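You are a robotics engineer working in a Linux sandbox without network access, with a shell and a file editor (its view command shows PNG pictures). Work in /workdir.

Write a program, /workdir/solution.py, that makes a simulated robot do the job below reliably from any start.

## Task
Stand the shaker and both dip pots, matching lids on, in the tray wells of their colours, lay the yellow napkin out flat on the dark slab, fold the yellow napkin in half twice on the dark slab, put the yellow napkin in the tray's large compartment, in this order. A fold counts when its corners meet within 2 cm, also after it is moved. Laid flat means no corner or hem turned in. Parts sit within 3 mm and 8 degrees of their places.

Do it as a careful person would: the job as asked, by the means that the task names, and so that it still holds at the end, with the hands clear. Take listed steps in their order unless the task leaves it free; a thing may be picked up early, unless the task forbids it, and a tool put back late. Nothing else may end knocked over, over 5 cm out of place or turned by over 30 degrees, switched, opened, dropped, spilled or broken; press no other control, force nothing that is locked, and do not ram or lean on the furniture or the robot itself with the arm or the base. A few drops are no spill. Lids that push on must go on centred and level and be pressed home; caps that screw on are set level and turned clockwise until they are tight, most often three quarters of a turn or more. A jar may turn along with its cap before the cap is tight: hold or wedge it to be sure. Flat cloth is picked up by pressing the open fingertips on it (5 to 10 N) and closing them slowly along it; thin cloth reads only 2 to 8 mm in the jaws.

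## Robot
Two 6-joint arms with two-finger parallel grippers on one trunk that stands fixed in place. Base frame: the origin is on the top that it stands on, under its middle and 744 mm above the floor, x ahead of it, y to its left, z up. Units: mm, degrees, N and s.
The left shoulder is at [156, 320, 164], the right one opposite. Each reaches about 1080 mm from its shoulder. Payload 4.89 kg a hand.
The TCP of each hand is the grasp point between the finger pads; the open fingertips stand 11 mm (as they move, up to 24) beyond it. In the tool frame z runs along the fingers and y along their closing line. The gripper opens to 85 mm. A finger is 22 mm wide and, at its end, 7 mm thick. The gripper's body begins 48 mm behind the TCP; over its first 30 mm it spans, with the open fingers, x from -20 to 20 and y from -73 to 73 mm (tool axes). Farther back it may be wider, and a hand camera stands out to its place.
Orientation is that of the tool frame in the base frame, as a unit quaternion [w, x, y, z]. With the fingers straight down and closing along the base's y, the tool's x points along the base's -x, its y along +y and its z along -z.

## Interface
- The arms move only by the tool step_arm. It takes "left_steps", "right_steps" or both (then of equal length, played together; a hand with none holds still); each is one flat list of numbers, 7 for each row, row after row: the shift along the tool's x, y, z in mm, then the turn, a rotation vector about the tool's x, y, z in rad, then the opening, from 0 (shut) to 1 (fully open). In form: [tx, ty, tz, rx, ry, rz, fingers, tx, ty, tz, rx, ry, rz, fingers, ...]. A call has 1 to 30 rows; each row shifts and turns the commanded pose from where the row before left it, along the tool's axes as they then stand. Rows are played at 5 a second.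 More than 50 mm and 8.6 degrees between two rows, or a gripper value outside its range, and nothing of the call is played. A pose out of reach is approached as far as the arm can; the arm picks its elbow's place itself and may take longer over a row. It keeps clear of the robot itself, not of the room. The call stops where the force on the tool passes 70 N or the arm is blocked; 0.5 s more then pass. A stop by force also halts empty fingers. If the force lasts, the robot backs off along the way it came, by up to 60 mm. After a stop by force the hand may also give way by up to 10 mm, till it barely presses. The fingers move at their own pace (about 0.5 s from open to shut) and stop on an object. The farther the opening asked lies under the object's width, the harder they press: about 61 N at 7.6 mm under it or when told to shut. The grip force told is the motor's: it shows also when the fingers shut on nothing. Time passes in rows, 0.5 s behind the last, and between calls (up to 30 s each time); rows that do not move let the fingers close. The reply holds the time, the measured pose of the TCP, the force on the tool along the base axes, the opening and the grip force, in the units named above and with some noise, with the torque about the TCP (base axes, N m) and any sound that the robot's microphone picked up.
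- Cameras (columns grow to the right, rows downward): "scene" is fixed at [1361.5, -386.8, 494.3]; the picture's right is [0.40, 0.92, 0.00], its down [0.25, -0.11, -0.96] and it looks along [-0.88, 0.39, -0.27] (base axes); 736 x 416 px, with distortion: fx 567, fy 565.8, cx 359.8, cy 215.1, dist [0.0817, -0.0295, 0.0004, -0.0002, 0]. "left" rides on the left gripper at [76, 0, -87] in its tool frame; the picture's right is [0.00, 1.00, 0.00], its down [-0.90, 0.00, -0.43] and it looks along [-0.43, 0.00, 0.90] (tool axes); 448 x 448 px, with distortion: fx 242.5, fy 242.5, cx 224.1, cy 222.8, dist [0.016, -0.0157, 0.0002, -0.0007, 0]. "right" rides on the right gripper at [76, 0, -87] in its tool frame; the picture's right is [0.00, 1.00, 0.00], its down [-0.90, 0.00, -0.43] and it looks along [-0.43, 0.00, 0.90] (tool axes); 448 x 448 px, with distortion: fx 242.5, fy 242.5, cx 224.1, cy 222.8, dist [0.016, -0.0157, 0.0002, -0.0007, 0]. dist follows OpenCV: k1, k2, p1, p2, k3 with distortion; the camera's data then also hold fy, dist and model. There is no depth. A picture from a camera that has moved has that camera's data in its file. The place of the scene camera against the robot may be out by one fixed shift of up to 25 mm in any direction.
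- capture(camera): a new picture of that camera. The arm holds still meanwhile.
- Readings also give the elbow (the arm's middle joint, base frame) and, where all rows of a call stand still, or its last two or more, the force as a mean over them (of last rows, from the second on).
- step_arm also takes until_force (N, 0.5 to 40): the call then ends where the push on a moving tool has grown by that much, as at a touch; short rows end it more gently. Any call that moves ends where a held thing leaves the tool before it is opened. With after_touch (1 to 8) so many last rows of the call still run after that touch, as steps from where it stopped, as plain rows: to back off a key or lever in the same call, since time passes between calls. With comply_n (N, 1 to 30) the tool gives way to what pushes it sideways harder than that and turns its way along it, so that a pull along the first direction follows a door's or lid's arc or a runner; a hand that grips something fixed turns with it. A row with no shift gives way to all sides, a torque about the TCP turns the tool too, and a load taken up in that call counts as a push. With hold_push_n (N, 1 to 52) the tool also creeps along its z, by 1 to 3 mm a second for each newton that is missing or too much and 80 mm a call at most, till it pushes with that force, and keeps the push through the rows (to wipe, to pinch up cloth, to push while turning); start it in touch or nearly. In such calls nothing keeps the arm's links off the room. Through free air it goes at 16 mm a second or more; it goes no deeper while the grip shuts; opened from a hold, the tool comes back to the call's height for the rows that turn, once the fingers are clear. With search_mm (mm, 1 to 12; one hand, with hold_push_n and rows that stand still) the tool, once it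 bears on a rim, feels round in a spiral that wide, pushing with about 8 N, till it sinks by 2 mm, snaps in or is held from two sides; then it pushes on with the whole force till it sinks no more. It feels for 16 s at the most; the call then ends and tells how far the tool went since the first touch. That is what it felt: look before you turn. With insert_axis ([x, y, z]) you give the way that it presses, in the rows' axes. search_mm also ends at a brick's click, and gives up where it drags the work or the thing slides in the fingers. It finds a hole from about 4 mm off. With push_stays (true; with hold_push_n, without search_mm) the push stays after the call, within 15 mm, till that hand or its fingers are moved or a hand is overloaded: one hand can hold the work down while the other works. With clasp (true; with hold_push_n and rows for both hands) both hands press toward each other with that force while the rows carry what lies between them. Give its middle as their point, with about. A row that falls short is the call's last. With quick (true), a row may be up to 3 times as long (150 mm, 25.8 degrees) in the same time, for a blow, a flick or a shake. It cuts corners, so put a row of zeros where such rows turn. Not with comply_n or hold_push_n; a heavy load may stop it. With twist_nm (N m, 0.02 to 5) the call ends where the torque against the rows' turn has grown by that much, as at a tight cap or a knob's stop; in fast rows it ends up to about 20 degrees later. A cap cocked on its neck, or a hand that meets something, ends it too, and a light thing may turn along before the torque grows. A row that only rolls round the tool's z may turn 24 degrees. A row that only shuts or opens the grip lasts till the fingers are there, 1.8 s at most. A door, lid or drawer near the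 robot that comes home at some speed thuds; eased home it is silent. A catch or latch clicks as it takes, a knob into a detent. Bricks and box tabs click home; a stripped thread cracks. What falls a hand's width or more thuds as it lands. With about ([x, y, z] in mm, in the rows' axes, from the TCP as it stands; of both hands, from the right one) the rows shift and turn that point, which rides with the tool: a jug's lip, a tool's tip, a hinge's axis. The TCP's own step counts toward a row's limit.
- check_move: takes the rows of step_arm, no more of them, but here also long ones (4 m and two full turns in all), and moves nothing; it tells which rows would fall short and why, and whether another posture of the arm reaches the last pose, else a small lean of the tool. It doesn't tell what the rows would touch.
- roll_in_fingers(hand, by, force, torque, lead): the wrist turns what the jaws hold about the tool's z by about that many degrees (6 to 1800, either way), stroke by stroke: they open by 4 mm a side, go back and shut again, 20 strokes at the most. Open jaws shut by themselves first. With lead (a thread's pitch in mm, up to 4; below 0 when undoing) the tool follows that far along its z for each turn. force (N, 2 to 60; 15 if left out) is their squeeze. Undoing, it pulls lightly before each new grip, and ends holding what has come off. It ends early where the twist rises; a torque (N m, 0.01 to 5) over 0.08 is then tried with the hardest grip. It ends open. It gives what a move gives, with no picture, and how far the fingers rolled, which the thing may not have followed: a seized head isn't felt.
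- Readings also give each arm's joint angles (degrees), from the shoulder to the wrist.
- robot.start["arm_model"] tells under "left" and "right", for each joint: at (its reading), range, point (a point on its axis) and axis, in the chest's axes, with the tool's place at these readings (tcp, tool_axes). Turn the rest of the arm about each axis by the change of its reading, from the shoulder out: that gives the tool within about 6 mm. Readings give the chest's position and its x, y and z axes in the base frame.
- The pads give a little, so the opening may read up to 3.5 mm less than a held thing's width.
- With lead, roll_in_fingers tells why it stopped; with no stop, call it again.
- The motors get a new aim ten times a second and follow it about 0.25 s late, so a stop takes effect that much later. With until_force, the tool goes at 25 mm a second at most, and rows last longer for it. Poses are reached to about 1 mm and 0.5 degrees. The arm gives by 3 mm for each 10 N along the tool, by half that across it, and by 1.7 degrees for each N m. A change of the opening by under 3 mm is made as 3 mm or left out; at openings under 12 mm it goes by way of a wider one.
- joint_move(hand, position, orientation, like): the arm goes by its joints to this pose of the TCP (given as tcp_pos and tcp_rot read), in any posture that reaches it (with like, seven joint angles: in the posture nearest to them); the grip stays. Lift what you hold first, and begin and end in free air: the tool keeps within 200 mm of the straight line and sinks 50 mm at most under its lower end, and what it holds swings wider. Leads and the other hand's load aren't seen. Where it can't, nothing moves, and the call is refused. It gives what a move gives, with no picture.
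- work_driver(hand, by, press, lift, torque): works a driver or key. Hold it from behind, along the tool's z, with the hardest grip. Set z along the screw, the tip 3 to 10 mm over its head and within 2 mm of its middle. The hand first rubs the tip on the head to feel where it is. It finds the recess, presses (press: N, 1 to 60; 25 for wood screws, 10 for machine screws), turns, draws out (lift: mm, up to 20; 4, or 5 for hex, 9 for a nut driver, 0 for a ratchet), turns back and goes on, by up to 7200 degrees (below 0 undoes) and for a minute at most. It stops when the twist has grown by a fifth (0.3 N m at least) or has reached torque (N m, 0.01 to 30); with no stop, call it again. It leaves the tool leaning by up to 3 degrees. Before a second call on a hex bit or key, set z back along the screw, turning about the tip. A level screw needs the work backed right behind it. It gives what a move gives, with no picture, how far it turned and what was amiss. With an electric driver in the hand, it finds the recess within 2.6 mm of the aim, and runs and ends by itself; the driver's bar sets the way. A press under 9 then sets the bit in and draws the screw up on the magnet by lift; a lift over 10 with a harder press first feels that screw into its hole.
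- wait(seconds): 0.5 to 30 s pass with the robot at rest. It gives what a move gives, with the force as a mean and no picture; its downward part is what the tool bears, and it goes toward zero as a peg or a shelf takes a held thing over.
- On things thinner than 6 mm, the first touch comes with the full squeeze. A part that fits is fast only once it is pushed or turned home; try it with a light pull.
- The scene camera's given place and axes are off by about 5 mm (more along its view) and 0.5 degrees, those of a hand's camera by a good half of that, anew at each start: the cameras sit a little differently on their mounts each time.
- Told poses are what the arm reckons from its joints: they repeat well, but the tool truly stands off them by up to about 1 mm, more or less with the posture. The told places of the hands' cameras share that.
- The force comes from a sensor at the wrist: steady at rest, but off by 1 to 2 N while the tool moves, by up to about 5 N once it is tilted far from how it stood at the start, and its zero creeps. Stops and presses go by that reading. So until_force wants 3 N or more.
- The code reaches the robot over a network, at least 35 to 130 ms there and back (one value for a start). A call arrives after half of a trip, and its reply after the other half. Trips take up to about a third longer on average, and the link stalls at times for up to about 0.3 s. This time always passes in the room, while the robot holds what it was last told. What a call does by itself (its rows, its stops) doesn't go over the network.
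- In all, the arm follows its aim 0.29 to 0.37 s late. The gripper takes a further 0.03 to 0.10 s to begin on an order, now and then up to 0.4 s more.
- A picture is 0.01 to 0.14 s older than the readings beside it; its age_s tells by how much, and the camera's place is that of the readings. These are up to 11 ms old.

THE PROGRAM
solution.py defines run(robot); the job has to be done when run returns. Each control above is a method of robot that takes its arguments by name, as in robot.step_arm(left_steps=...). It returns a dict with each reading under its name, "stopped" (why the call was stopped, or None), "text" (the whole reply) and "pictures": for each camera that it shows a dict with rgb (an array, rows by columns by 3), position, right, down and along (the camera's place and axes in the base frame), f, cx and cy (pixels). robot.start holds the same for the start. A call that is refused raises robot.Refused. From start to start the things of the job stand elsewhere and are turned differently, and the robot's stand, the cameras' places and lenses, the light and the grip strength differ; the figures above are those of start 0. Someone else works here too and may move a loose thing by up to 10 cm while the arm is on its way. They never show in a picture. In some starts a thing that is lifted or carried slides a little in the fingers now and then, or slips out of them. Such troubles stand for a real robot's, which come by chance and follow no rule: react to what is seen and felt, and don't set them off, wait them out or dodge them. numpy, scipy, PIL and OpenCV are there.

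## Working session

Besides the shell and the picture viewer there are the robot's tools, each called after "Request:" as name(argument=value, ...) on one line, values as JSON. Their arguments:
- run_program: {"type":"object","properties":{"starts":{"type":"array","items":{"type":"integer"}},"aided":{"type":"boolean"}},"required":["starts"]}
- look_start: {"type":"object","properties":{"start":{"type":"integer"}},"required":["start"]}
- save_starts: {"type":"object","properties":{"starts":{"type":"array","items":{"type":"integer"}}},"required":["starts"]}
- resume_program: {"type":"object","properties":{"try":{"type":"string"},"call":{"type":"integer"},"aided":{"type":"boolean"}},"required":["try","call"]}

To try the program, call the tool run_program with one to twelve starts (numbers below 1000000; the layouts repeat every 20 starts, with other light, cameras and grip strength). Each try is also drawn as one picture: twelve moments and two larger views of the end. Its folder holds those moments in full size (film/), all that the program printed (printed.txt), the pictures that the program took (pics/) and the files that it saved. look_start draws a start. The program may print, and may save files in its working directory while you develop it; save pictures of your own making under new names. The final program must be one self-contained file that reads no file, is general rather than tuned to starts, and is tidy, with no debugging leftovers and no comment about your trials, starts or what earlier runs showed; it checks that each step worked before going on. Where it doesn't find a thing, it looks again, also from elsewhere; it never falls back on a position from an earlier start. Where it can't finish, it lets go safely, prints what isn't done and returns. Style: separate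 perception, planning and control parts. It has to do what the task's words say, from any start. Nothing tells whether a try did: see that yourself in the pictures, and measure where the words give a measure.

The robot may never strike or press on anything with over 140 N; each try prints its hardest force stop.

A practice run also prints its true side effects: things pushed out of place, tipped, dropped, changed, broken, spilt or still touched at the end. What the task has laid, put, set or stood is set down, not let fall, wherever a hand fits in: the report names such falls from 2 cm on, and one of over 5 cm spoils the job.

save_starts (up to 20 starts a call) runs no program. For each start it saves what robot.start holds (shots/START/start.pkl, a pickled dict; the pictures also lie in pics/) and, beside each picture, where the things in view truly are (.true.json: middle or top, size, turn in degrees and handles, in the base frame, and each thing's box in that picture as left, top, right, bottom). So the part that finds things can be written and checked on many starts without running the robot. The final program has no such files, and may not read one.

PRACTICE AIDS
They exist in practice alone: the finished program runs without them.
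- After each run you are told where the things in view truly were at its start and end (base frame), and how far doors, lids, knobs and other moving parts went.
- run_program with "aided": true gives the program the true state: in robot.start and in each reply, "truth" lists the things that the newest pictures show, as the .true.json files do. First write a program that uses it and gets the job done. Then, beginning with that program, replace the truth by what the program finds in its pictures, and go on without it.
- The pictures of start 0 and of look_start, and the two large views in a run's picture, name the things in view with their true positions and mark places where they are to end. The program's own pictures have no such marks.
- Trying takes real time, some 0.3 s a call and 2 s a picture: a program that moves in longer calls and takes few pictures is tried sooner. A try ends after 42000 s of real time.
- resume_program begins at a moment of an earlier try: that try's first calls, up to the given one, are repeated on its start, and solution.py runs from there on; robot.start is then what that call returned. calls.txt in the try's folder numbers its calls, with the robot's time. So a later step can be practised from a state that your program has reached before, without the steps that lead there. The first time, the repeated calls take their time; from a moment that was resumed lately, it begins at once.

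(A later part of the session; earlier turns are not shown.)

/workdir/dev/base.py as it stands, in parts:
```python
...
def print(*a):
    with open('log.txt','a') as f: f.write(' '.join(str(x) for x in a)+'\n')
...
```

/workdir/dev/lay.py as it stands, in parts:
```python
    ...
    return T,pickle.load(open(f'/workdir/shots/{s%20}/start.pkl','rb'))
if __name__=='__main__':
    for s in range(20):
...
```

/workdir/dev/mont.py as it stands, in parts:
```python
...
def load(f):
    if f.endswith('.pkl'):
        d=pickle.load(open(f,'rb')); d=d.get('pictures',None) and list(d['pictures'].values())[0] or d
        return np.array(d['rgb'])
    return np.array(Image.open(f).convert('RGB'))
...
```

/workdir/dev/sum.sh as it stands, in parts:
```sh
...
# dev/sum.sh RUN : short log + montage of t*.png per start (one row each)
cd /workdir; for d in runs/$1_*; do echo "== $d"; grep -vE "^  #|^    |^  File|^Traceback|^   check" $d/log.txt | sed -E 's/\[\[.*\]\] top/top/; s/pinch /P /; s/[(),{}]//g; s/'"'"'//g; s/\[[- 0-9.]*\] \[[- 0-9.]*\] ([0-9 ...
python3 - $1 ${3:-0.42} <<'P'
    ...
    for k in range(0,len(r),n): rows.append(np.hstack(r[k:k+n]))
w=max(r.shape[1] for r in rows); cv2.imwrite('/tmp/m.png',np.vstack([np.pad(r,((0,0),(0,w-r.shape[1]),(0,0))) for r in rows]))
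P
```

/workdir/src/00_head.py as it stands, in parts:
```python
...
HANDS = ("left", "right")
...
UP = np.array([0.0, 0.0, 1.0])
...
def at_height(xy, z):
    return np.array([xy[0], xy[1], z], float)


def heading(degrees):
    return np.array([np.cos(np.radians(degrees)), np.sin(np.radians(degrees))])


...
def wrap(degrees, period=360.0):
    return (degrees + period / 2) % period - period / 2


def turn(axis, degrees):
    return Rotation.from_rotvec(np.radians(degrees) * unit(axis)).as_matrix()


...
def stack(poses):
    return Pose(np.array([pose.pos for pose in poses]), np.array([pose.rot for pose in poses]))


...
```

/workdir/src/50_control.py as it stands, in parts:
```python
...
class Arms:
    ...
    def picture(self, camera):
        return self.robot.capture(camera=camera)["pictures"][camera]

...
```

Request:
run_program(starts=[0,2,3,6,7,8,10,11,12,14,16,19], aided=true)

```text
start 0: the program ran to its end; ended at 65 s after 45 calls; force stops 0; side effects: none; picture: runs/018_start0/film.png
truly, at the start (base frame, mm): bamboo tasting tray middle [371.0, 497.0, 5.0], turned -59.0 degrees; salsa pot middle [-82.0, -144.0, 16.0], turned 50.0 degrees; salsa pot lid middle [80.0, -99.0, 8.0], turned -134.0 degrees; guacamole pot middle [105.0, -299.0, 16.0], turned -128.0 degrees; guacamole pot lid middle [194.0, -242.0, 8.0], turned -53.0 degrees; pepper shaker middle [-87.0, 60.0, 24.0], turned -142.0 degrees; yellow napkin middle [242.0, 128.0, 1.0], its own corners [[304.0, 209.0, -3.0], [441.0, 174.0, -4.0], [328.0, 133.0, -2.0], [105.0, 13.0, -3.0]], 43% lying open; dark slab top [222.0, 125.0, -4.0], turned -122.0 degrees; tray's large compartment top [335.0, 476.0, 1.0], turned -59.0 degrees
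truly, at the end (base frame, mm): bamboo tasting tray middle [371.0, 497.0, 5.0], turned -59.0 degrees; salsa pot middle [-82.0, -144.0, 16.0], turned 50.0 degrees; salsa pot lid middle [80.0, -99.0, 8.0], turned -134.0 degrees; guacamole pot middle [105.0, -299.0, 16.0], turned -128.0 degrees; guacamole pot lid middle [194.0, -242.0, 8.0], turned -53.0 degrees; pepper shaker middle [-87.0, 60.0, 24.0], turned -142.0 degrees; yellow napkin middle [242.0, 128.0, 1.0], its own corners [[304.0, 209.0, -3.0], [441.0, 174.0, -4.0], [328.0, 133.0, -2.0], [105.0, 13.0, -3.0]], 43% lying open; dark slab top [222.0, 125.0, -4.0], turned -122.0 degrees; tray's large compartment top [335.0, 476.0, 1.0], turned -59.0 degrees

start 2: the program ran to its end; ended at 58 s after 43 calls; force stops 0; side effects: none; picture: runs/018_start2/film.png
truly, at the start (base frame, mm): bamboo tasting tray middle [295.0, 448.0, 7.0], turned 180.0 degrees; salsa pot middle [378.0, -238.0, 18.0], turned -100.0 degrees; salsa pot lid middle [160.0, -249.0, 11.0], turned -72.0 degrees; guacamole pot middle [115.0, -133.0, 18.0], turned -111.0 degrees; guacamole pot lid middle [216.0, -370.0, 11.0], turned 45.0 degrees; pepper shaker middle [18.0, -190.0, 26.0], turned 72.0 degrees; yellow napkin middle [248.0, 85.0, 4.0], its own corners [[270.0, 184.0, -1.0], [409.0, 209.0, -1.0], [324.0, 126.0, 1.0], [172.0, -79.0, -1.0]], 43% lying open; dark slab top [269.0, 64.0, -2.0], turned -101.0 degrees; tray's large compartment top [296.0, 490.0, 4.0], turned 180.0 degrees
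truly, at the end (base frame, mm): bamboo tasting tray middle [295.0, 448.0, 7.0], turned 180.0 degrees; salsa pot middle [378.0, -238.0, 18.0], turned -100.0 degrees; salsa pot lid middle [160.0, -249.0, 11.0], turned -72.0 degrees; guacamole pot middle [115.0, -133.0, 18.0], turned -111.0 degrees; guacamole pot lid middle [216.0, -370.0, 11.0], turned 45.0 degrees; pepper shaker middle [18.0, -190.0, 26.0], turned 72.0 degrees; yellow napkin middle [248.0, 85.0, 4.0], its own corners [[270.0, 184.0, -1.0], [409.0, 209.0, -1.0], [324.0, 126.0, 1.0], [172.0, -79.0, -1.0]], 43% lying open; dark slab top [269.0, 64.0, -2.0], turned -101.0 degrees; tray's large compartment top [296.0, 490.0, 4.0], turned 180.0 degrees

start 3: the program ran to its end; ended at 60 s after 43 calls; force stops 0; side effects: none; picture: runs/018_start3/film.png
truly, at the start (base frame, mm): bamboo tasting tray middle [333.0, 426.0, 7.0], turned 80.0 degrees; salsa pot middle [157.0, -191.0, 18.0], turned -175.0 degrees; salsa pot lid middle [303.0, -176.0, 10.0], turned 78.0 degrees; guacamole pot middle [440.0, -232.0, 18.0], turned -1.0 degrees; guacamole pot lid middle [411.0, -432.0, 10.0], turned 34.0 degrees; pepper shaker middle [313.0, -323.0, 28.0], turned 124.0 degrees; yellow napkin middle [249.0, 75.0, 1.0], its own corners [[246.0, 177.0, -3.0], [375.0, 234.0, -4.0], [313.0, 133.0, -1.0], [217.0, -102.0, -3.0]], 44% lying open; dark slab top [300.0, 54.0, -4.0], turned -93.0 degrees; tray's large compartment top [380.0, 419.0, 2.0], turned 80.0 degrees
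truly, at the end (base frame, mm): bamboo tasting tray middle [333.0, 426.0, 7.0], turned 80.0 degrees; salsa pot middle [157.0, -191.0, 18.0], turned -175.0 degrees; salsa pot lid middle [303.0, -176.0, 10.0], turned 78.0 degrees; guacamole pot middle [440.0, -232.0, 18.0], turned -1.0 degrees; guacamole pot lid middle [411.0, -432.0, 10.0], turned 34.0 degrees; pepper shaker middle [313.0, -323.0, 28.0], turned 124.0 degrees; yellow napkin middle [249.0, 75.0, 1.0], its own corners [[246.0, 177.0, -3.0], [375.0, 234.0, -4.0], [313.0, 133.0, -1.0], [217.0, -102.0, -3.0]], 44% lying open; dark slab top [300.0, 54.0, -4.0], turned -93.0 degrees; tray's large compartment top [380.0, 419.0, 2.0], turned 80.0 degrees

start 6: the program ran to its end; ended at 59 s after 44 calls; force stops 0; side effects: none; picture: runs/018_start6/film.png
truly, at the start (base frame, mm): bamboo tasting tray middle [334.0, 441.0, -1.0], turned 90.0 degrees; salsa pot middle [436.0, -158.0, 10.0], turned 157.0 degrees; salsa pot lid middle [182.0, -325.0, 3.0], turned -112.0 degrees; guacamole pot middle [258.0, -238.0, 10.0], turned -60.0 degrees; guacamole pot lid middle [206.0, -137.0, 3.0], turned 31.0 degrees; pepper shaker middle [453.0, -391.0, 18.0], turned 62.0 degrees; yellow napkin middle [376.0, 109.0, -4.0], its own corners [[390.0, 211.0, -9.0], [526.0, 248.0, -9.0], [449.0, 157.0, -7.0], [314.0, -60.0, -8.0]], 43% lying open; dark slab top [340.0, 89.0, -10.0], turned -96.0 degrees; tray's large compartment top [375.0, 441.0, -4.0], turned 90.0 degrees
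truly, at the end (base frame, mm): bamboo tasting tray middle [334.0, 441.0, -1.0], turned 90.0 degrees; salsa pot middle [436.0, -158.0, 10.0], turned 157.0 degrees; salsa pot lid middle [182.0, -325.0, 3.0], turned -112.0 degrees; guacamole pot middle [258.0, -238.0, 10.0], turned -60.0 degrees; guacamole pot lid middle [206.0, -137.0, 3.0], turned 31.0 degrees; pepper shaker middle [453.0, -391.0, 18.0], turned 62.0 degrees; yellow napkin middle [376.0, 109.0, -4.0], its own corners [[390.0, 211.0, -9.0], [526.0, 248.0, -9.0], [449.0, 157.0, -7.0], [314.0, -60.0, -8.0]], 43% lying open; dark slab top [340.0, 89.0, -10.0], turned -96.0 degrees; tray's large compartment top [375.0, 441.0, -4.0], turned 90.0 degrees

start 7: the program ran to its end; ended at 61 s after 45 calls; force stops 0; side effects: none; picture: runs/018_start7/film.png
truly, at the start (base frame, mm): bamboo tasting tray middle [310.0, 314.0, 2.0], turned 177.0 degrees; salsa pot middle [309.0, -326.0, 13.0], turned 110.0 degrees; salsa pot lid middle [560.0, -299.0, 5.0], turned -119.0 degrees; guacamole pot middle [473.0, -299.0, 13.0], turned 88.0 degrees; guacamole pot lid middle [182.0, -310.0, 5.0], turned -81.0 degrees; pepper shaker middle [450.0, -438.0, 21.0], turned -66.0 degrees; yellow napkin middle [313.0, -41.0, -2.0], its own corners [[306.0, 61.0, -7.0], [433.0, 124.0, -7.0], [375.0, 20.0, -5.0], [283.0, -219.0, -6.0]], 44% lying open; dark slab top [324.0, -70.0, -8.0], turned -88.0 degrees; tray's large compartment top [313.0, 358.0, -2.0], turned 177.0 degrees
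truly, at the end (base frame, mm): bamboo tasting tray middle [310.0, 314.0, 2.0], turned 177.0 degrees; salsa pot middle [309.0, -326.0, 13.0], turned 110.0 degrees; salsa pot lid middle [560.0, -299.0, 5.0], turned -119.0 degrees; guacamole pot middle [473.0, -299.0, 13.0], turned 88.0 degrees; guacamole pot lid middle [182.0, -310.0, 5.0], turned -81.0 degrees; pepper shaker middle [450.0, -438.0, 21.0], turned -66.0 degrees; yellow napkin middle [313.0, -41.0, -2.0], its own corners [[306.0, 61.0, -7.0], [433.0, 124.0, -7.0], [375.0, 20.0, -5.0], [283.0, -219.0, -6.0]], 44% lying open; dark slab top [324.0, -70.0, -8.0], turned -88.0 degrees; tray's large compartment top [313.0, 358.0, -2.0], turned 177.0 degrees

start 8: the program ran to its end; ended at 59 s after 43 calls; force stops 0; side effects: none; picture: runs/018_start8/film.png
truly, at the start (base frame, mm): bamboo tasting tray middle [325.0, 463.0, 6.0], turned 74.0 degrees; salsa pot middle [343.0, -161.0, 17.0], turned 150.0 degrees; salsa pot lid middle [449.0, -137.0, 9.0], turned -31.0 degrees; guacamole pot middle [418.0, -297.0, 17.0], turned -87.0 degrees; guacamole pot lid middle [231.0, -295.0, 9.0], turned 124.0 degrees; pepper shaker middle [242.0, -121.0, 26.0], turned -90.0 degrees; yellow napkin middle [215.0, 146.0, 1.0], its own corners [[201.0, 247.0, -3.0], [324.0, 317.0, -4.0], [272.0, 211.0, -2.0], [199.0, -32.0, -3.0]], 43% lying open; dark slab top [298.0, 112.0, -4.0], turned -92.0 degrees; tray's large compartment top [368.0, 451.0, 2.0], turned 74.0 degrees
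truly, at the end (base frame, mm): bamboo tasting tray middle [325.0, 463.0, 6.0], turned 74.0 degrees; salsa pot middle [343.0, -161.0, 17.0], turned 150.0 degrees; salsa pot lid middle [449.0, -137.0, 9.0], turned -31.0 degrees; guacamole pot middle [418.0, -297.0, 17.0], turned -87.0 degrees; guacamole pot lid middle [231.0, -295.0, 9.0], turned 124.0 degrees; pepper shaker middle [242.0, -121.0, 26.0], turned -90.0 degrees; yellow napkin middle [215.0, 146.0, 1.0], its own corners [[201.0, 247.0, -3.0], [324.0, 317.0, -4.0], [272.0, 211.0, -2.0], [199.0, -32.0, -3.0]], 43% lying open; dark slab top [298.0, 112.0, -4.0], turned -92.0 degrees; tray's large compartment top [368.0, 451.0, 2.0], turned 74.0 degrees

start 10: the program ran to its end; ended at 60 s after 44 calls; force stops 0; side effects: none; picture: runs/018_start10/film.png
truly, at the start (base frame, mm): bamboo tasting tray middle [306.0, 363.0, 6.0], turned -110.0 degrees; salsa pot middle [396.0, -259.0, 17.0], turned 119.0 degrees; salsa pot lid middle [184.0, -294.0, 10.0], turned 80.0 degrees; guacamole pot middle [274.0, -501.0, 17.0], turned -17.0 degrees; guacamole pot lid middle [94.0, -301.0, 10.0], turned 21.0 degrees; pepper shaker middle [197.0, -217.0, 25.0], turned -144.0 degrees; yellow napkin middle [241.0, 12.0, 2.0], its own corners [[254.0, 113.0, -2.0], [391.0, 150.0, -3.0], [313.0, 59.0, 0.0], [179.0, -157.0, -2.0]], 43% lying open; dark slab top [268.0, 3.0, -3.0], turned -99.0 degrees; tray's large compartment top [266.0, 377.0, 3.0], turned -110.0 degrees
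truly, at the end (base frame, mm): bamboo tasting tray middle [306.0, 363.0, 6.0], turned -110.0 degrees; salsa pot middle [396.0, -259.0, 17.0], turned 119.0 degrees; salsa pot lid middle [184.0, -294.0, 10.0], turned 80.0 degrees; guacamole pot middle [274.0, -501.0, 17.0], turned -17.0 degrees; guacamole pot lid middle [94.0, -301.0, 10.0], turned 21.0 degrees; pepper shaker middle [197.0, -217.0, 25.0], turned -144.0 degrees; yellow napkin middle [241.0, 12.0, 2.0], its own corners [[254.0, 113.0, -2.0], [391.0, 150.0, -3.0], [313.0, 59.0, 0.0], [179.0, -157.0, -2.0]], 43% lying open; dark slab top [268.0, 3.0, -3.0], turned -99.0 degrees; tray's large compartment top [266.0, 377.0, 3.0], turned -110.0 degrees

start 11: the program ran to its end; ended at 58 s after 43 calls; force stops 0; side effects: none; picture: runs/018_start11/film.png
truly, at the start (base frame, mm): bamboo tasting tray middle [334.0, 465.0, 5.0], turned 174.0 degrees; salsa pot middle [438.0, -195.0, 16.0], turned 172.0 degrees; salsa pot lid middle [189.0, -321.0, 9.0], turned 140.0 degrees; guacamole pot middle [287.0, -283.0, 16.0], turned 73.0 degrees; guacamole pot lid middle [249.0, -433.0, 9.0], turned 157.0 degrees; pepper shaker middle [76.0, -198.0, 25.0], turned 138.0 degrees; yellow napkin middle [251.0, 64.0, 1.0], its own corners [[278.0, 162.0, -3.0], [419.0, 180.0, -4.0], [329.0, 101.0, -2.0], [168.0, -95.0, -3.0]], 43% lying open; tray's large compartment top [339.0, 507.0, 1.0], turned 174.0 degrees
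truly, at the end (base frame, mm): bamboo tasting tray middle [334.0, 465.0, 5.0], turned 174.0 degrees; salsa pot middle [438.0, -195.0, 16.0], turned 172.0 degrees; salsa pot lid middle [189.0, -321.0, 9.0], turned 140.0 degrees; guacamole pot middle [287.0, -283.0, 16.0], turned 73.0 degrees; guacamole pot lid middle [249.0, -433.0, 9.0], turned 157.0 degrees; pepper shaker middle [76.0, -198.0, 25.0], turned 138.0 degrees; yellow napkin middle [251.0, 64.0, 1.0], its own corners [[278.0, 162.0, -3.0], [419.0, 180.0, -4.0], [329.0, 101.0, -2.0], [168.0, -95.0, -3.0]], 43% lying open; dark slab top [282.0, 66.0, -5.0], turned -95.0 degrees; tray's large compartment top [339.0, 507.0, 1.0], turned 174.0 degrees

start 12: the program ran to its end; ended at 64 s after 47 calls; force stops 0; side effects: none; picture: runs/018_start12/film.png
truly, at the start (base frame, mm): bamboo tasting tray middle [336.0, 546.0, 2.0], turned -148.0 degrees; salsa pot middle [465.0, -173.0, 13.0], turned 68.0 degrees; salsa pot lid middle [124.0, -119.0, 6.0], turned 42.0 degrees; guacamole pot middle [268.0, -163.0, 13.0], turned -88.0 degrees; guacamole pot lid middle [370.0, -119.0, 6.0], turned 81.0 degrees; pepper shaker middle [114.0, -239.0, 22.0], turned 132.0 degrees; yellow napkin middle [297.0, 162.0, -2.0], its own corners [[301.0, 264.0, -6.0], [434.0, 312.0, -7.0], [365.0, 216.0, -5.0], [252.0, -12.0, -6.0]], 44% lying open; dark slab top [312.0, 144.0, -8.0], turned -92.0 degrees; tray's large compartment top [312.0, 583.0, -2.0], turned -148.0 degrees
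truly, at the end (base frame, mm): bamboo tasting tray middle [336.0, 546.0, 2.0], turned -148.0 degrees; salsa pot middle [465.0, -173.0, 13.0], turned 68.0 degrees; salsa pot lid middle [124.0, -119.0, 6.0], turned 42.0 degrees; guacamole pot middle [268.0, -163.0, 13.0], turned -88.0 degrees; guacamole pot lid middle [370.0, -119.0, 6.0], turned 81.0 degrees; pepper shaker middle [114.0, -239.0, 22.0], turned 132.0 degrees; yellow napkin middle [297.0, 162.0, -2.0], its own corners [[301.0, 264.0, -6.0], [434.0, 312.0, -7.0], [365.0, 216.0, -5.0], [252.0, -12.0, -6.0]], 44% lying open; dark slab top [312.0, 144.0, -8.0], turned -92.0 degrees; tray's large compartment top [312.0, 583.0, -2.0], turned -148.0 degrees

start 14: the program ran to its end; ended at 56 s after 42 calls; force stops 0; side effects: none; picture: runs/018_start14/film.png
truly, at the start (base frame, mm): bamboo tasting tray middle [340.0, 462.0, 9.0], turned -35.0 degrees; salsa pot middle [297.0, -421.0, 19.0], turned -149.0 degrees; salsa pot lid middle [479.0, -225.0, 12.0], turned 147.0 degrees; guacamole pot middle [411.0, -441.0, 19.0], turned 160.0 degrees; guacamole pot lid middle [418.0, -335.0, 12.0], turned -110.0 degrees; pepper shaker middle [95.0, -279.0, 27.0], turned -41.0 degrees; yellow napkin middle [295.0, 32.0, 5.0], its own corners [[286.0, 133.0, 1.0], [412.0, 200.0, 0.0], [356.0, 94.0, 2.0], [270.0, -146.0, 1.0]], 44% lying open; dark slab top [331.0, 31.0, -1.0], turned -96.0 degrees; tray's large compartment top [316.0, 428.0, 5.0], turned -35.0 degrees
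truly, at the end (base frame, mm): bamboo tasting tray middle [340.0, 462.0, 9.0], turned -35.0 degrees; salsa pot middle [297.0, -421.0, 19.0], turned -149.0 degrees; salsa pot lid middle [479.0, -225.0, 12.0], turned 147.0 degrees; guacamole pot middle [411.0, -441.0, 19.0], turned 160.0 degrees; guacamole pot lid middle [418.0, -335.0, 12.0], turned -110.0 degrees; pepper shaker middle [95.0, -279.0, 27.0], turned -41.0 degrees; yellow napkin middle [295.0, 32.0, 5.0], its own corners [[286.0, 133.0, 1.0], [412.0, 200.0, 0.0], [356.0, 94.0, 2.0], [270.0, -146.0, 1.0]], 44% lying open; dark slab top [331.0, 31.0, -1.0], turned -96.0 degrees; tray's large compartment top [316.0, 428.0, 5.0], turned -35.0 degrees

start 16: the program ran to its end; ended at 72 s after 46 calls; force stops 0; side effects: none; picture: runs/018_start16/film.png
truly, at the start (base frame, mm): bamboo tasting tray middle [216.0, 193.0, 7.0], turned -89.0 degrees; salsa pot middle [224.0, -494.0, 19.0], turned 10.0 degrees; salsa pot lid middle [-4.0, -259.0, 11.0], turned 55.0 degrees; guacamole pot middle [274.0, -637.0, 19.0], turned -171.0 degrees; guacamole pot lid middle [379.0, -445.0, 11.0], turned -37.0 degrees; pepper shaker middle [208.0, -389.0, 28.0], turned -48.0 degrees; yellow napkin middle [255.0, -134.0, 2.0], its own corners [[266.0, -33.0, -2.0], [401.0, 8.0, -3.0], [326.0, -85.0, -1.0], [198.0, -305.0, -2.0]], 43% lying open; dark slab top [261.0, -138.0, -3.0], turned -93.0 degrees; tray's large compartment top [169.0, 193.0, 3.0], turned -89.0 degrees; wooden rolling pin middle [-54.0, -961.0, 177.0], turned -85.0 degrees
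truly, at the end (base frame, mm): bamboo tasting tray middle [216.0, 193.0, 7.0], turned -89.0 degrees; salsa pot middle [224.0, -494.0, 19.0], turned 10.0 degrees; salsa pot lid middle [-4.0, -259.0, 11.0], turned 55.0 degrees; guacamole pot middle [274.0, -637.0, 19.0], turned -171.0 degrees; guacamole pot lid middle [379.0, -445.0, 11.0], turned -37.0 degrees; pepper shaker middle [208.0, -389.0, 28.0], turned -48.0 degrees; yellow napkin middle [255.0, -134.0, 2.0], its own corners [[266.0, -33.0, -2.0], [401.0, 8.0, -3.0], [326.0, -85.0, -1.0], [198.0, -305.0, -2.0]], 43% lying open; dark slab top [261.0, -138.0, -3.0], turned -93.0 degrees; tray's large compartment top [169.0, 193.0, 3.0], turned -89.0 degrees

start 19: the program ran to its end; ended at 60 s after 43 calls; force stops 0; side effects: none; picture: runs/018_start19/film.png
truly, at the start (base frame, mm): bamboo tasting tray middle [315.0, 385.0, 0.0], turned 7.0 degrees; salsa pot middle [20.0, -229.0, 10.0], turned -87.0 degrees; salsa pot lid middle [188.0, -298.0, 3.0], turned -177.0 degrees; guacamole pot middle [429.0, -447.0, 10.0], turned -31.0 degrees; guacamole pot lid middle [265.0, -375.0, 3.0], turned 15.0 degrees; pepper shaker middle [335.0, -255.0, 19.0], turned 108.0 degrees; yellow napkin middle [292.0, 9.0, -4.0], its own corners [[291.0, 112.0, -8.0], [421.0, 166.0, -9.0], [357.0, 67.0, -7.0], [250.0, -173.0, -8.0]], 43% lying open; dark slab top [306.0, -3.0, -10.0], turned -96.0 degrees; tray's large compartment top [321.0, 343.0, -4.0], turned 7.0 degrees
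truly, at the end (base frame, mm): bamboo tasting tray middle [315.0, 385.0, 0.0], turned 7.0 degrees; salsa pot middle [20.0, -229.0, 10.0], turned -87.0 degrees; salsa pot lid middle [188.0, -298.0, 3.0], turned -177.0 degrees; guacamole pot middle [429.0, -447.0, 10.0], turned -31.0 degrees; guacamole pot lid middle [265.0, -375.0, 3.0], turned 15.0 degrees; pepper shaker middle [335.0, -255.0, 19.0], turned 108.0 degrees; yellow napkin middle [292.0, 9.0, -4.0], its own corners [[291.0, 112.0, -8.0], [421.0, 166.0, -9.0], [357.0, 67.0, -7.0], [250.0, -173.0, -8.0]], 43% lying open; dark slab top [306.0, -3.0, -10.0], turned -96.0 degrees; tray's large compartment top [321.0, 343.0, -4.0], turned 7.0 degrees
```

```bash
cd /workdir && cat > dev/data.py <<'E'
import pickle,glob,re,numpy as np,cv2,sys,os
def caps(d):
    tags={int(m[1]):m[2] for m in re.finditer(r'^tag (\d+) (.*)$',open(d+'/log.txt').read(),re.M)}
    out=[]
    for f in sorted(glob.glob(d+'/cap*.pk')):
        c=pickle.load(open(f,'rb')); c['n']=int(f[-6:-3]); c['tag']=tags.get(c['n'],''); out.append(c)
    return out
def src():
    G={}; exec(compile(''.join(open(f).read() for f in sorted(glob.glob('/workdir/src/*.py'))),'src','exec'),G); return G
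def mont(ims,cols,out='/tmp/m.png',sc=1):
    ims=[cv2.resize(np.ascontiguousarray(i),None,fx=sc,fy=sc,interpolation=cv2.INTER_AREA if sc<1 else cv2.INTER_CUBIC) for i in ims]
    h=max(i.shape[0] for i in ims); w=max(i.shape[1] for i in ims)
    ims=[np.pad(i,((0,h-i.shape[0]),(0,w-i.shape[1]),(0,0))) for i in ims]; ims+=[ims[0]*0]*(-len(ims)%cols)
    cv2.imwrite(out,np.vstack([np.hstack(ims[k:k+cols]) for k in range(0,len(ims),cols)])[...,::-1])
def label(im,t):
    im=np.ascontiguousarray(im).copy(); cv2.putText(im,str(t),(3,16),0,0.55,(0,255,255),1); return im
if __name__=='__main__':
    C=caps(sys.argv[1]); sel=eval(sys.argv[4]) if len(sys.argv)>4 else range(999)
    mont([label(c['pic']['rgb'],'%d %s %s'%(c['n'],c['cam'][0],c['tag'])) for c in C if c['n'] in sel],int(sys.argv[2]),sc=float(sys.argv[3]))
E
python3 dev/data.py runs/018_start0 6 0.7
```

```text
(no output)
```

View /tmp/m.png

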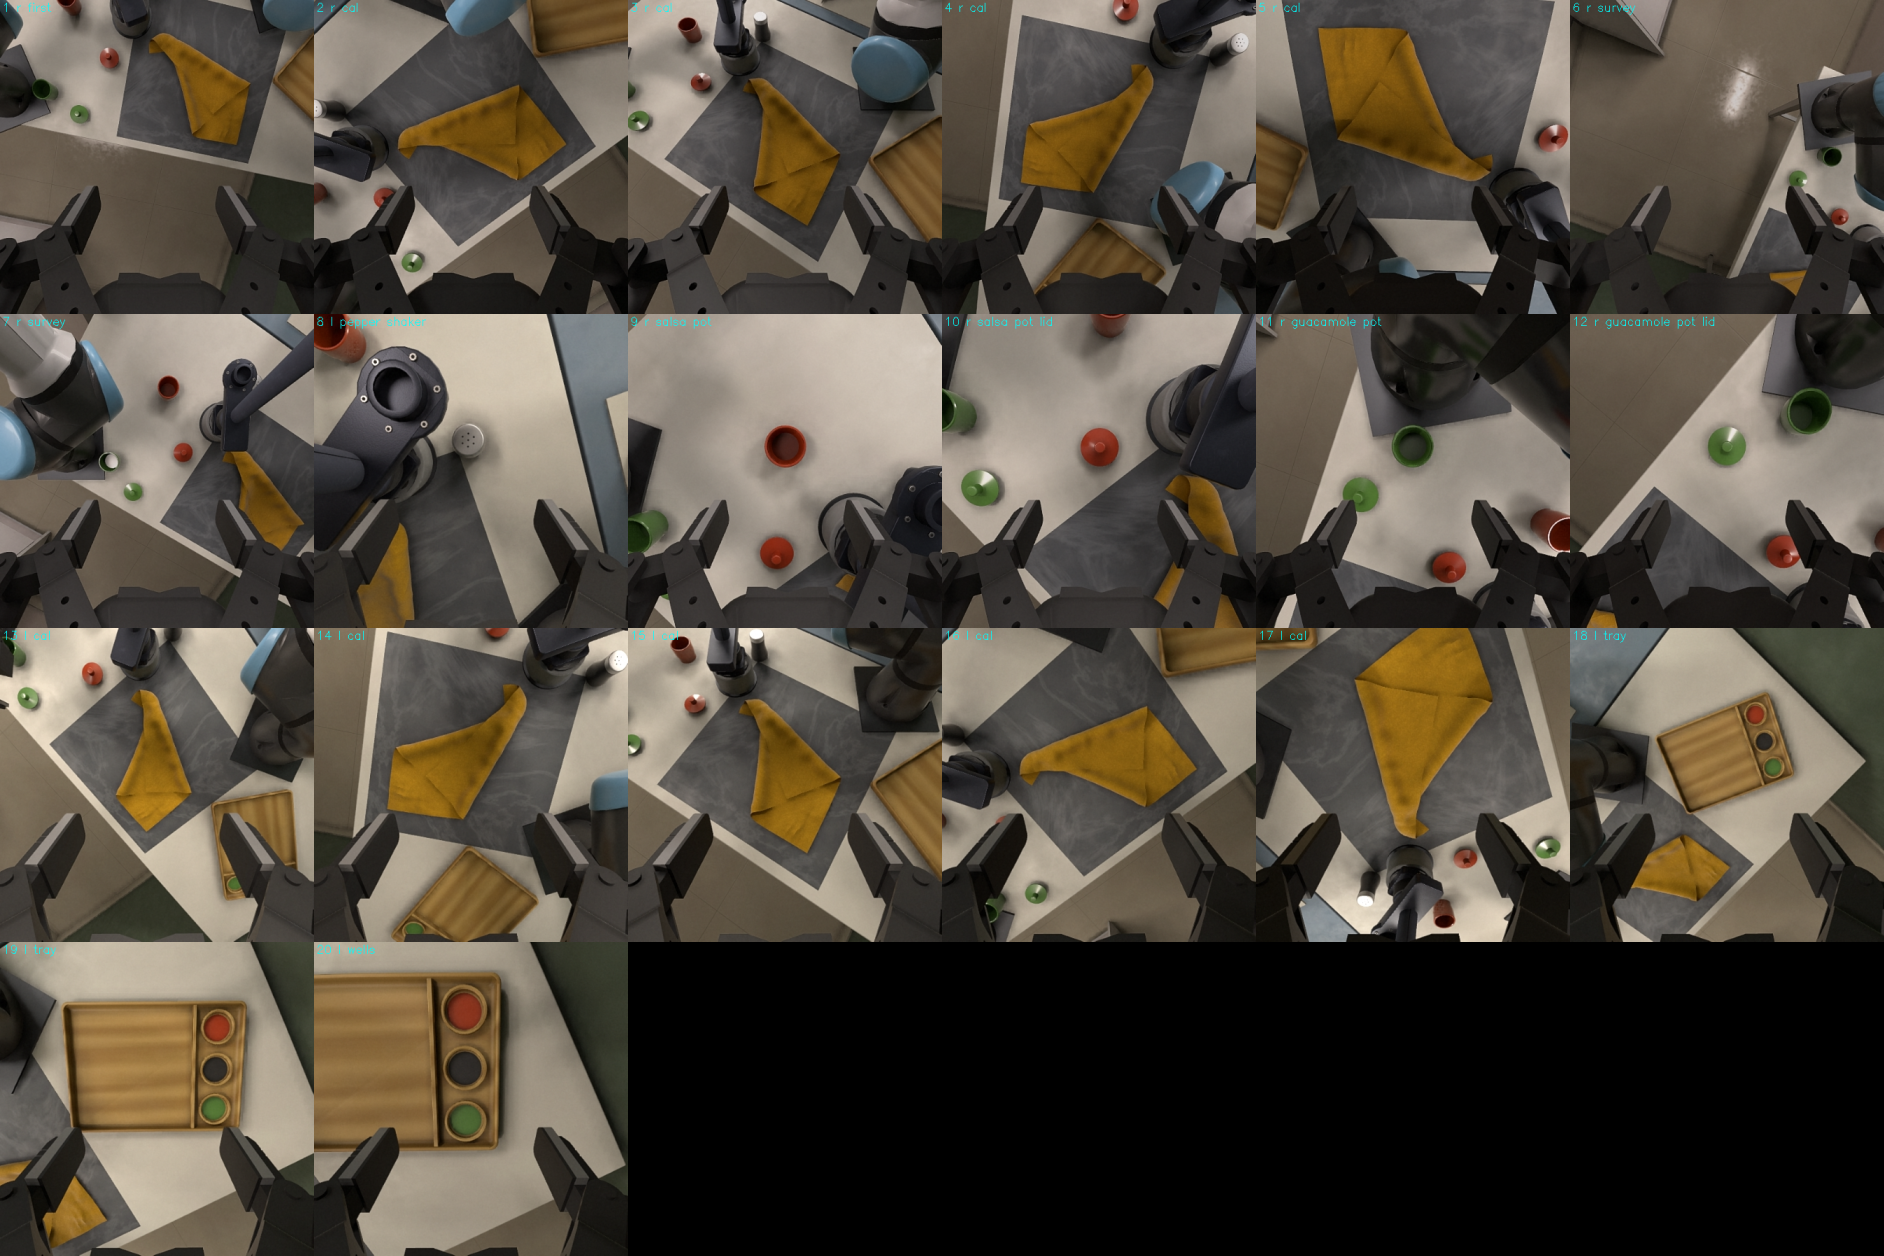

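```bash
cd /workdir && cat > src/10_view.py <<'E'


# ======================================================================================
# Perception: pictures
# ======================================================================================

class View:
    """A picture with its camera. `mount` corrects the camera's place (mm) and axes (degrees), along its own axes."""

    def __init__(self, picture, mount=(0.0,) * 6, in_hand=True):
        axes = np.stack([picture["right"], picture["down"], picture["along"]], -1).astype(float)
        self.origin = np.asarray(picture["position"], float) + axes @ mount[:3]
        self.axes = axes @ Rotation.from_rotvec(np.radians(mount[3:])).as_matrix()
        self.focal = np.array([picture["f"], picture.get("fy", picture["f"])], float)
        self.centre = np.array([picture["cx"], picture["cy"]], float)
        self.distortion = np.array(picture.get("dist", np.zeros(5)), float)
        self.rgb = np.asarray(picture["rgb"])
        self.in_hand = in_hand

    def pixels(self, places):
        x, y, z = np.moveaxis((places - self.origin) @ self.axes, -1, 0)
        x, y = x / np.maximum(z, 1e-3), y / np.maximum(z, 1e-3)
        k1, k2, p1, p2, k3 = self.distortion
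        r2 = np.minimum(x * x + y * y, 2.2)
        gain = 1 + r2 * (k1 + r2 * (k2 + r2 * k3)) + 2 * np.clip(p1 * y + p2 * x, -0.1, 0.1)
        return np.stack([x * gain + p2 * r2, y * gain + p1 * r2], -1) * self.focal + self.centre

    def on_level(self, pixels, z):
        """The places at a height that pixels look at."""
        lens = np.array([[self.focal[0], 0, self.centre[0]], [0, self.focal[1], self.centre[1]], [0, 0, 1]])
        flat = cv2.undistortPoints(np.reshape(pixels, (-1, 1, 2)).astype(float), lens, self.distortion)[:, 0]
        rays = np.c_[flat, np.ones(len(flat))] @ self.axes.T
        return self.origin + rays * ((z - self.origin[2]) / np.minimum(rays[:, 2:], -1e-3))

    def shows(self, pixels):
        """Whether pixels lie in the picture and off the open gripper."""
        inside = ((pixels >= 1) & (pixels <= np.array(self.rgb.shape[1::-1]) - 2)).all(-1)
        x, y = np.moveaxis((pixels - self.centre) / self.focal, -1, 0)
        return inside & ((y < np.interp(abs(x), [0.27, 0.3, 0.55, 0.8], [0.58, 0.1, 0.1, 0.3])) | (not self.in_hand))

    def colours(self, places):
        """The colours seen at a two-dimensional array of places; NaN where they aren't shown."""
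        pixels = self.pixels(places)
        seen = cv2.remap(self.rgb.astype(np.float32), np.clip(pixels, -9, 9999).astype(np.float32), None, cv2.INTER_LINEAR)
        return np.where(self.shows(pixels)[..., None], seen, np.nan)


class Site:
    """What is known of the table and the things on it."""

    def __init__(self):
        self.level = 0.0
        self.wall = None
E
cat > /tmp/z.py <<'E'
import sys; sys.path.insert(0,'dev'); from data import *
G=src(); globals().update(G)
ims=[]
for nme in('pepper shaker','salsa pot','guacamole pot lid'):
    L=[]
    for d in glob.glob('runs/018_*'):
        for c in caps(d):
            if nme in c['truth']:
                v=View(c['pic']); p=np.array(c['truth'][nme]['centre']); uv=v.pixels(p); r=v.origin-p; dist=np.linalg.norm(r)
                if v.shows(uv) and dist<330 and 35<uv.min() and uv.max()<413: L.append((np.degrees(np.arccos(r[2]/dist)),cv2.resize(cv2.getRectSubPix(v.rgb,(76,76),tuple(uv)),None,fx=3,fy=3,interpolation=cv2.INTER_CUBIC)))
    L.sort(key=lambda t:t[0]); ims+=[label(L[i][1],int(L[i][0])) for i in [0,3,6,9,len(L)//2,-4,-2,-1]]
for nme in('pepper shaker','salsa pot','guacamole pot lid','guacamole pot'):
  for s in(7,17):
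    import json
    t=[x for x in json.load(open(f'shots/{s}/pics/000_scene.true.json'))['things'] if x['name']==nme][0]['box']; im=cv2.imread(f'shots/{s}/pics/000_scene.png')[...,::-1].copy()
    ims.append(cv2.resize(cv2.getRectSubPix(im,(76,76),((t[0]+t[2])/2,(t[1]+t[3])/2)),None,fx=3,fy=3,interpolation=cv2.INTER_CUBIC))
mont(ims,8)
ims=[]
for s in(3,7,10,16):
    c=[c for c in caps(f'runs/018_start{s}') if c['tag']=='wells'][-1]; ims.append(c['pic']['rgb'][20:290,90:360])
mont(ims,4,'/tmp/m2.png',1.7)
E
python3 /tmp/z.py
```

```text
(no output)
```

View /tmp/m.png

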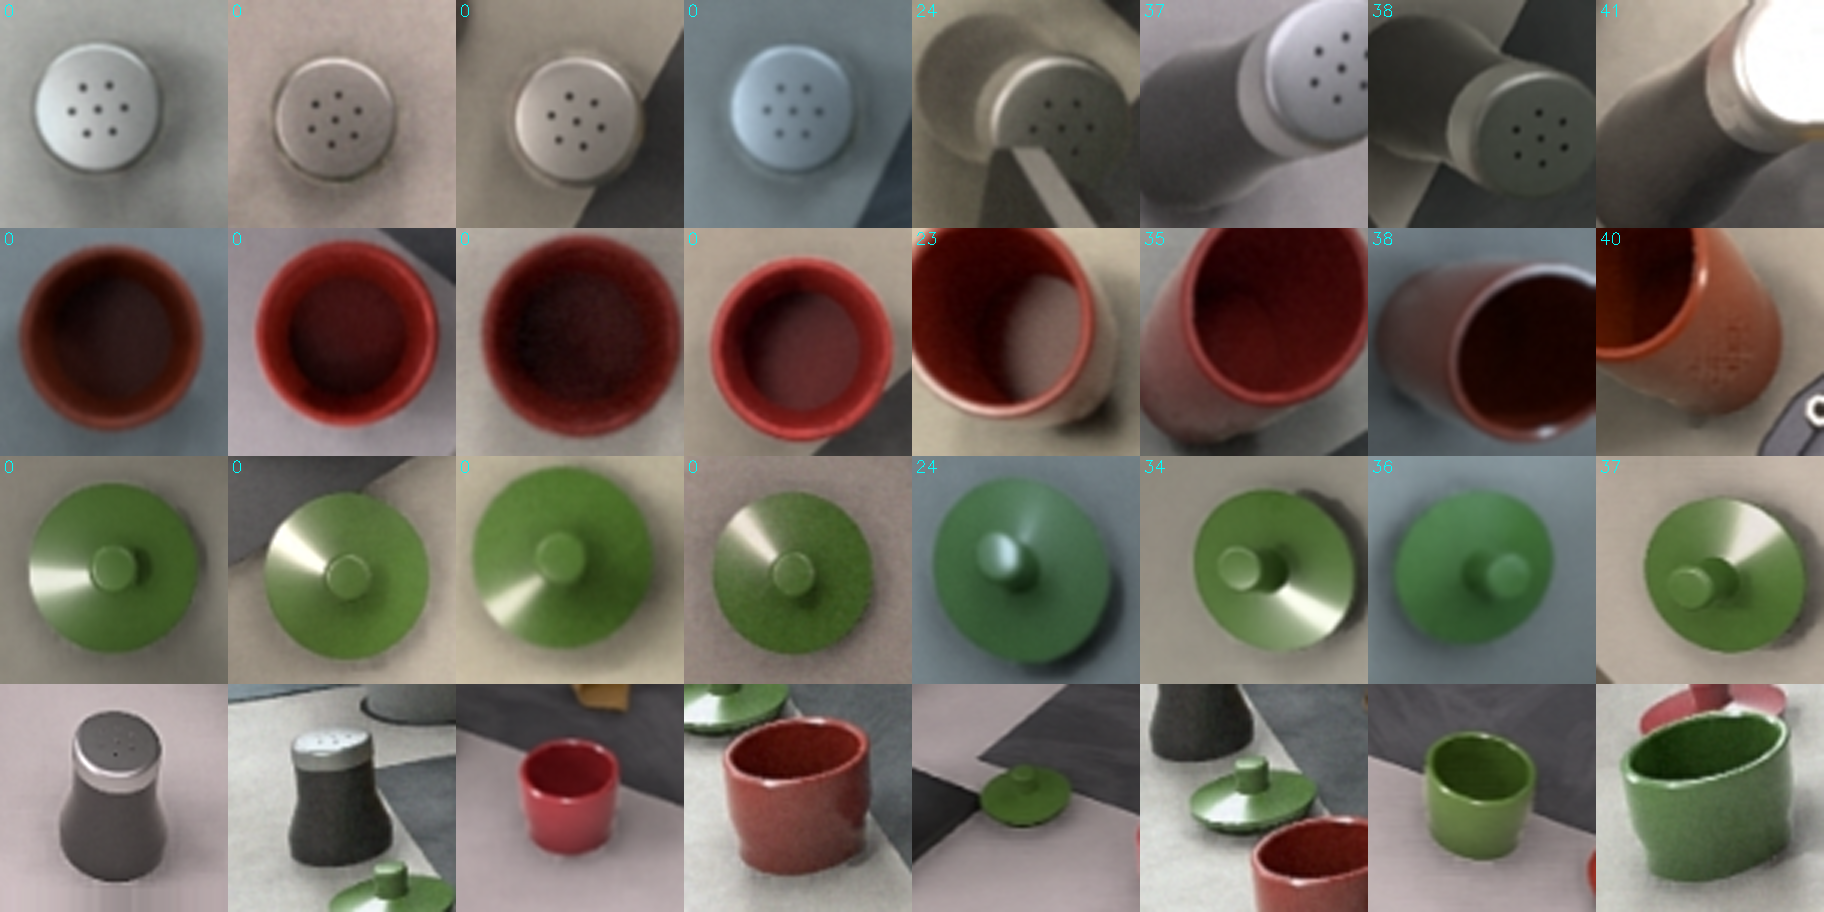

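View /tmp/m2.png

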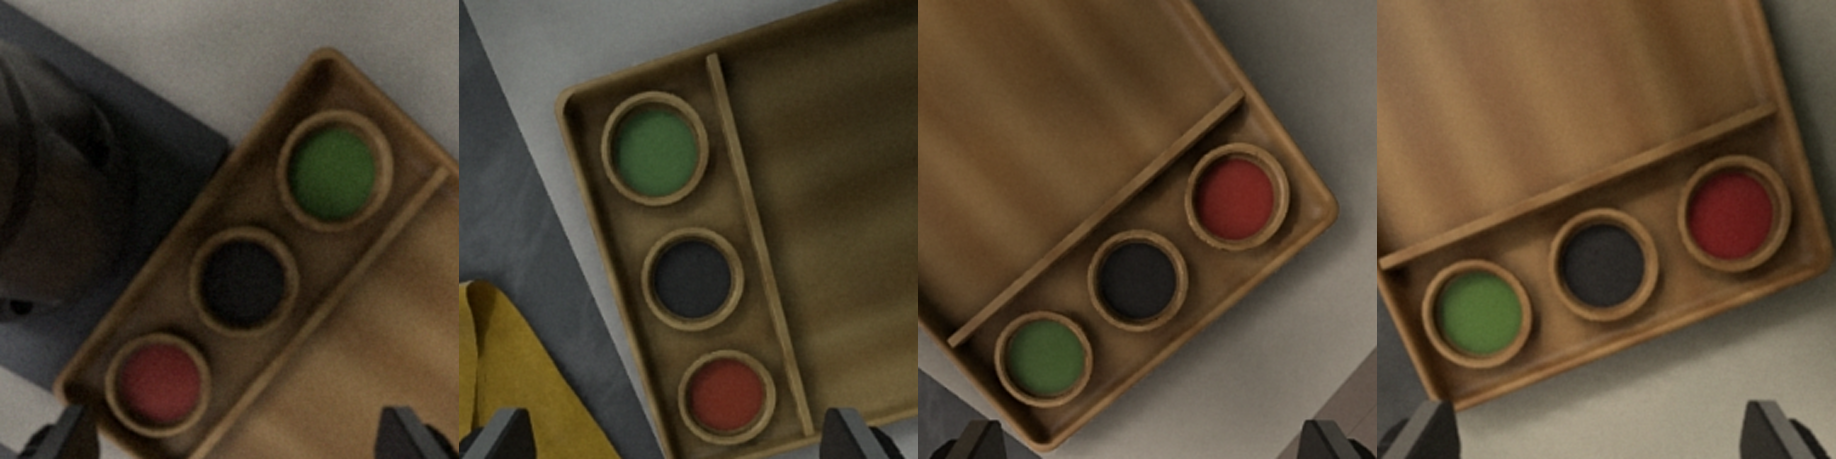

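```bash
cd /workdir && python3 - <<'P'
s=open('src/10_view.py').read()
i=s.index('class Site:')
s=s[:i]+'''def level_grid(centre, half, step, z):
    """Places on a level grid: x grows with the rows and y with the columns."""
    xs, ys = (np.arange(-reach, reach + step / 2, step) for reach in np.broadcast_to(half, 2))
    return np.stack([*np.meshgrid(centre[0] + xs, centre[1] + ys, indexing="ij"), np.full((len(xs), len(ys)), z)], -1)


def tone(colours):
    """Colours on a scale on which a step doesn't depend on the light."""
    return np.log(colours + 8.0)


def edge_points(view, places, outward, reach, brighter_outside=False):
    """The sharpest step in colour along each line through `places`, and how strong it is."""
    pixel = np.linalg.norm(places.mean(0) - view.origin) / view.focal[0]
    offsets = np.arange(-reach - 2 * pixel, reach + 2 * pixel, pixel / 4)
    tones = tone(view.colours(places[:, None] + outward[:, None] * offsets[:, None]))
    seen = np.exp(tones)
    slopes = ndimage.gaussian_filter1d(seen, 3, axis=1, order=1, mode="nearest") / seen.mean(1, keepdims=True)
    steps = np.nan_to_num(slopes.mean(-1) if brighter_outside else np.linalg.norm(slopes, axis=-1))[:, 8:-8]
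    best = steps.argmax(1)
    return places + outward * offsets[8 + best, None], 4 * steps.max(1) * (best > 0) * (best < steps.shape[1] - 1)


# ======================================================================================
# Perception: the slab, the table and the cameras' mounts
# ======================================================================================

class Square(namedtuple("Square", "centre yaw half")):
    """A level square."""

    def axes(self):
        return turn(UP, self.yaw)

    def beyond(self, places):
        """How far places lie outside the square; below 0 inside."""
        return abs((places[..., :2] - self.centre[:2]) @ self.axes()[:2, :2]).max(-1) - self.half

    def outline(self, per_side):
        outward = np.repeat([at_height(heading(self.yaw + 90 * side), 0) for side in range(4)], per_side, axis=0)
        along = np.tile(np.linspace(-0.93, 0.93, per_side), 4)[:, None] * np.cross(UP, outward)
        return self.centre + self.half * (outward + along), outward


def find_slab(view):
    """The dark square on the light table, roughly; None if the view doesn't show it."""
    centres = level_grid((330, 0), (220, 320), 10, 0.0).reshape(-1, 1, 3)
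    best, least = None, 0.22
    for yaw in range(-45, 45, 3):
        rim, outward = Square(np.zeros(3), yaw, 210.0).outline(10)
        steps = tone(view.colours(centres + rim + 11 * outward)) - tone(view.colours(centres + rim - 11 * outward))
        scores = np.clip(np.nan_to_num(steps[..., 0]), -0.2, 0.6).mean(1)
        if scores.max() > least:
            best, least = Square(centres[scores.argmax(), 0], yaw, 210.0), scores.max()
    return best


def calibrate(pictures, slab):
    """The slab and the hand cameras' mounts that bring its edges together in all (hand, picture) pairs."""
    def unpack(values):
        return Square(values[:3], values[3], values[4]), dict(zip(HANDS, values[5:].reshape(2, 6)))

    def misses(values):
        slab, mounts = unpack(values)
        off_edge = [slab.beyond(View(picture, mounts[hand]).on_level(pixels, slab.centre[2]))
                    for (hand, picture), pixels in zip(pictures, edges) if len(pixels)]
        return np.concatenate([*off_edge, values[2:3] / 8, values[5:] / np.tile([2, 2, 2, 0.3, 0.3, 0.3], 2)])

    values = np.array([*slab.centre, slab.yaw, slab.half, *np.zeros(12)])
    for reach, slack in ((22, 3.0), (8, 1.0), (4, 0.5)):
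        slab, mounts = unpack(values)
        edges = []
        for hand, picture in pictures:
            view = View(picture, mounts[hand])
            points, strengths = edge_points(view, *slab.outline(40), reach, brighter_outside=True)
            edges.append(view.pixels(points[strengths > 0.1]))
        values = optimize.least_squares(misses, values, loss="cauchy", f_scale=slack, x_scale="jac").x
    return unpack(values)


'''+s[i:]
open('src/10_view.py','w').write(s)
P
cat > dev/t_cal.py <<'E'
import sys,time; sys.path.insert(0,'dev'); from data import *
G=src(); globals().update(G); np.set_printoptions(precision=2,suppress=True,linewidth=200)
out={}
for d in sorted(glob.glob('runs/018_*')):
    C=caps(d); t0=time.time(); s0=find_slab(View(C[0]['pic'])); t1=time.time()
    P=[(c['cam'],c['pic']) for c in C if c['tag'] in('first','cal')]
    s,m=calibrate(P,s0); T={}
    for c in C: T.update(c['truth'])
    t=T['dark slab']; out[d]=(s.centre,s.yaw,s.half,m)
    res=[];ch=[]
    for h,p in P:
        v=View(p,m[h]); rim,o=s.outline(40); pts,st=edge_points(v,rim,o,4,True); res.append(np.median(abs(s.beyond(pts[st>.1]))))
        col=np.nanmedian(v.colours((rim+o*10)[st>.1][None])[0],0); ch.append(np.log(col[0]/col[2]))
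    print(d[9:],(s0.centre-t['top']).round(),s.centre-t['top'],round(wrap(s.yaw-t['yaw'],90),1),round(s.half,1),m['left'],m['right'],'res %.2f'%max(res),'t %.1f %.1f'%(t1-t0,time.time()-t1))
    if d[-1] in'07': print('   ',np.array(ch),C[0]['pic']['f'],C[-2]['pic']['f'])
pickle.dump(out,open('/workdir/dev/cal.pk','wb'))
E
python3 dev/t_cal.py
```

```text
start0 [ 8. -5.  4.] [-0.42 -0.46 -0.34] 0.4 209.9 [ 2.26  0.01 15.66 -0.17  0.19  0.13] [-0.01 -1.22 -1.85  0.32 -0.08 -0.02] res 0.37 t 0.8 0.3
    [0.15 0.15 0.15 0.16 0.14 0.18 0.19 0.19 0.18 0.19] 242.5 242.5
start10 [12. -3.  3.] [0.41 0.33 0.33] 0.4 209.1 [-0.58 -5.26  0.41 -0.63  0.2   0.07] [-0.4  -2.23  3.3   0.08 -0.13  0.01] res 1.29 t 0.8 0.5
    [0.18 0.18 0.18 0.18 0.18 0.22 0.21 0.22 0.22 0.22] 242.5 242.5
start11 [-2.  4.  5.] [ 1.48 -0.36  0.9 ] -0.6 209.6 [-0.97 -1.99 -2.12 -0.17  0.01  0.57] [-1.64  2.96 -1.63 -0.   -0.18  0.29] res 0.69 t 0.8 0.3
start12 [ 8. -4.  8.] [-0.73 -0.81  0.43] -0.2 209.5 [-0.34  2.34 -0.91 -0.65  0.05  0.21] [ 1.18 -1.5   3.02  0.14  0.11  0.3 ] res 0.38 t 0.8 0.3
start14 [-1. -1.  1.] [ 0.22 -0.35  1.35] 0.3 209.8 [ 1.53  0.23 -4.02 -0.07  0.04  0.  ] [-0.73 -2.07  0.72  0.05  0.32  0.54] res 0.30 t 0.8 0.3
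start16 [-1. -2.  3.] [ 0.25 -0.11 -0.85] -0.5 209.5 [-1.47 -1.39 -2.04 -0.31  0.06  0.12] [ 1.77  2.9  -1.16 -0.16  0.07  0.15] res 1.16 t 0.8 0.4
start19 [-6.  3. 10.] [-0.49  0.21  0.14] -0.1 209.2 [ 0.34 -1.08 -0.11 -0.1   0.1   0.06] [ 1.31 -2.93  3.34 -0.61  0.11  0.34] res 0.30 t 0.8 0.3
start2 [ 1. -4.  2.] [ 0.62  0.33 -0.17] -0.5 209.5 [-2.77 -2.2  -4.42  0.16  0.05  0.28] [ 0.65 -1.16 -2.59  0.01  0.25  0.25] res 0.42 t 0.8 0.3
start3 [ 0. -4.  4.] [-0.41 -0.29 -0.15] -0.4 209.0 [-1.25 -0.48  7.71 -0.27 -0.19  0.37] [-3.16  1.01 -3.39  0.03 -0.01  0.2 ] res 0.36 t 0.7 0.3
start6 [ 0.  1. 10.] [-0.71 -0.42  0.36] -0.5 209.8 [-1.26 -1.77 -3.04 -0.1  -0.11  0.15] [ 0.55 -4.96  2.65  0.12  0.12  0.17] res 0.63 t 0.7 0.3
start7 [-4.  0.  8.] [ 1.5   0.02 -1.11] 0.1 209.5 [-1.9   0.42  1.53 -0.32 -0.03  0.26] [ 2.69  0.71  1.47 -0.14  0.21  0.14] res 1.03 t 0.8 0.3
    [0.03 0.02 0.02 0.03 0.02 0.09 0.09 0.09 0.09 0.09] 242.5 242.5
start8 [ 2. -2.  4.] [-0.74  0.12 -0.39] -0.3 209.8 [-2.02  1.36 -5.08 -0.17  0.17  0.05] [-0.04  0.33 -6.69 -0.22  0.08  0.13] res 0.39 t 0.8 0.3
```

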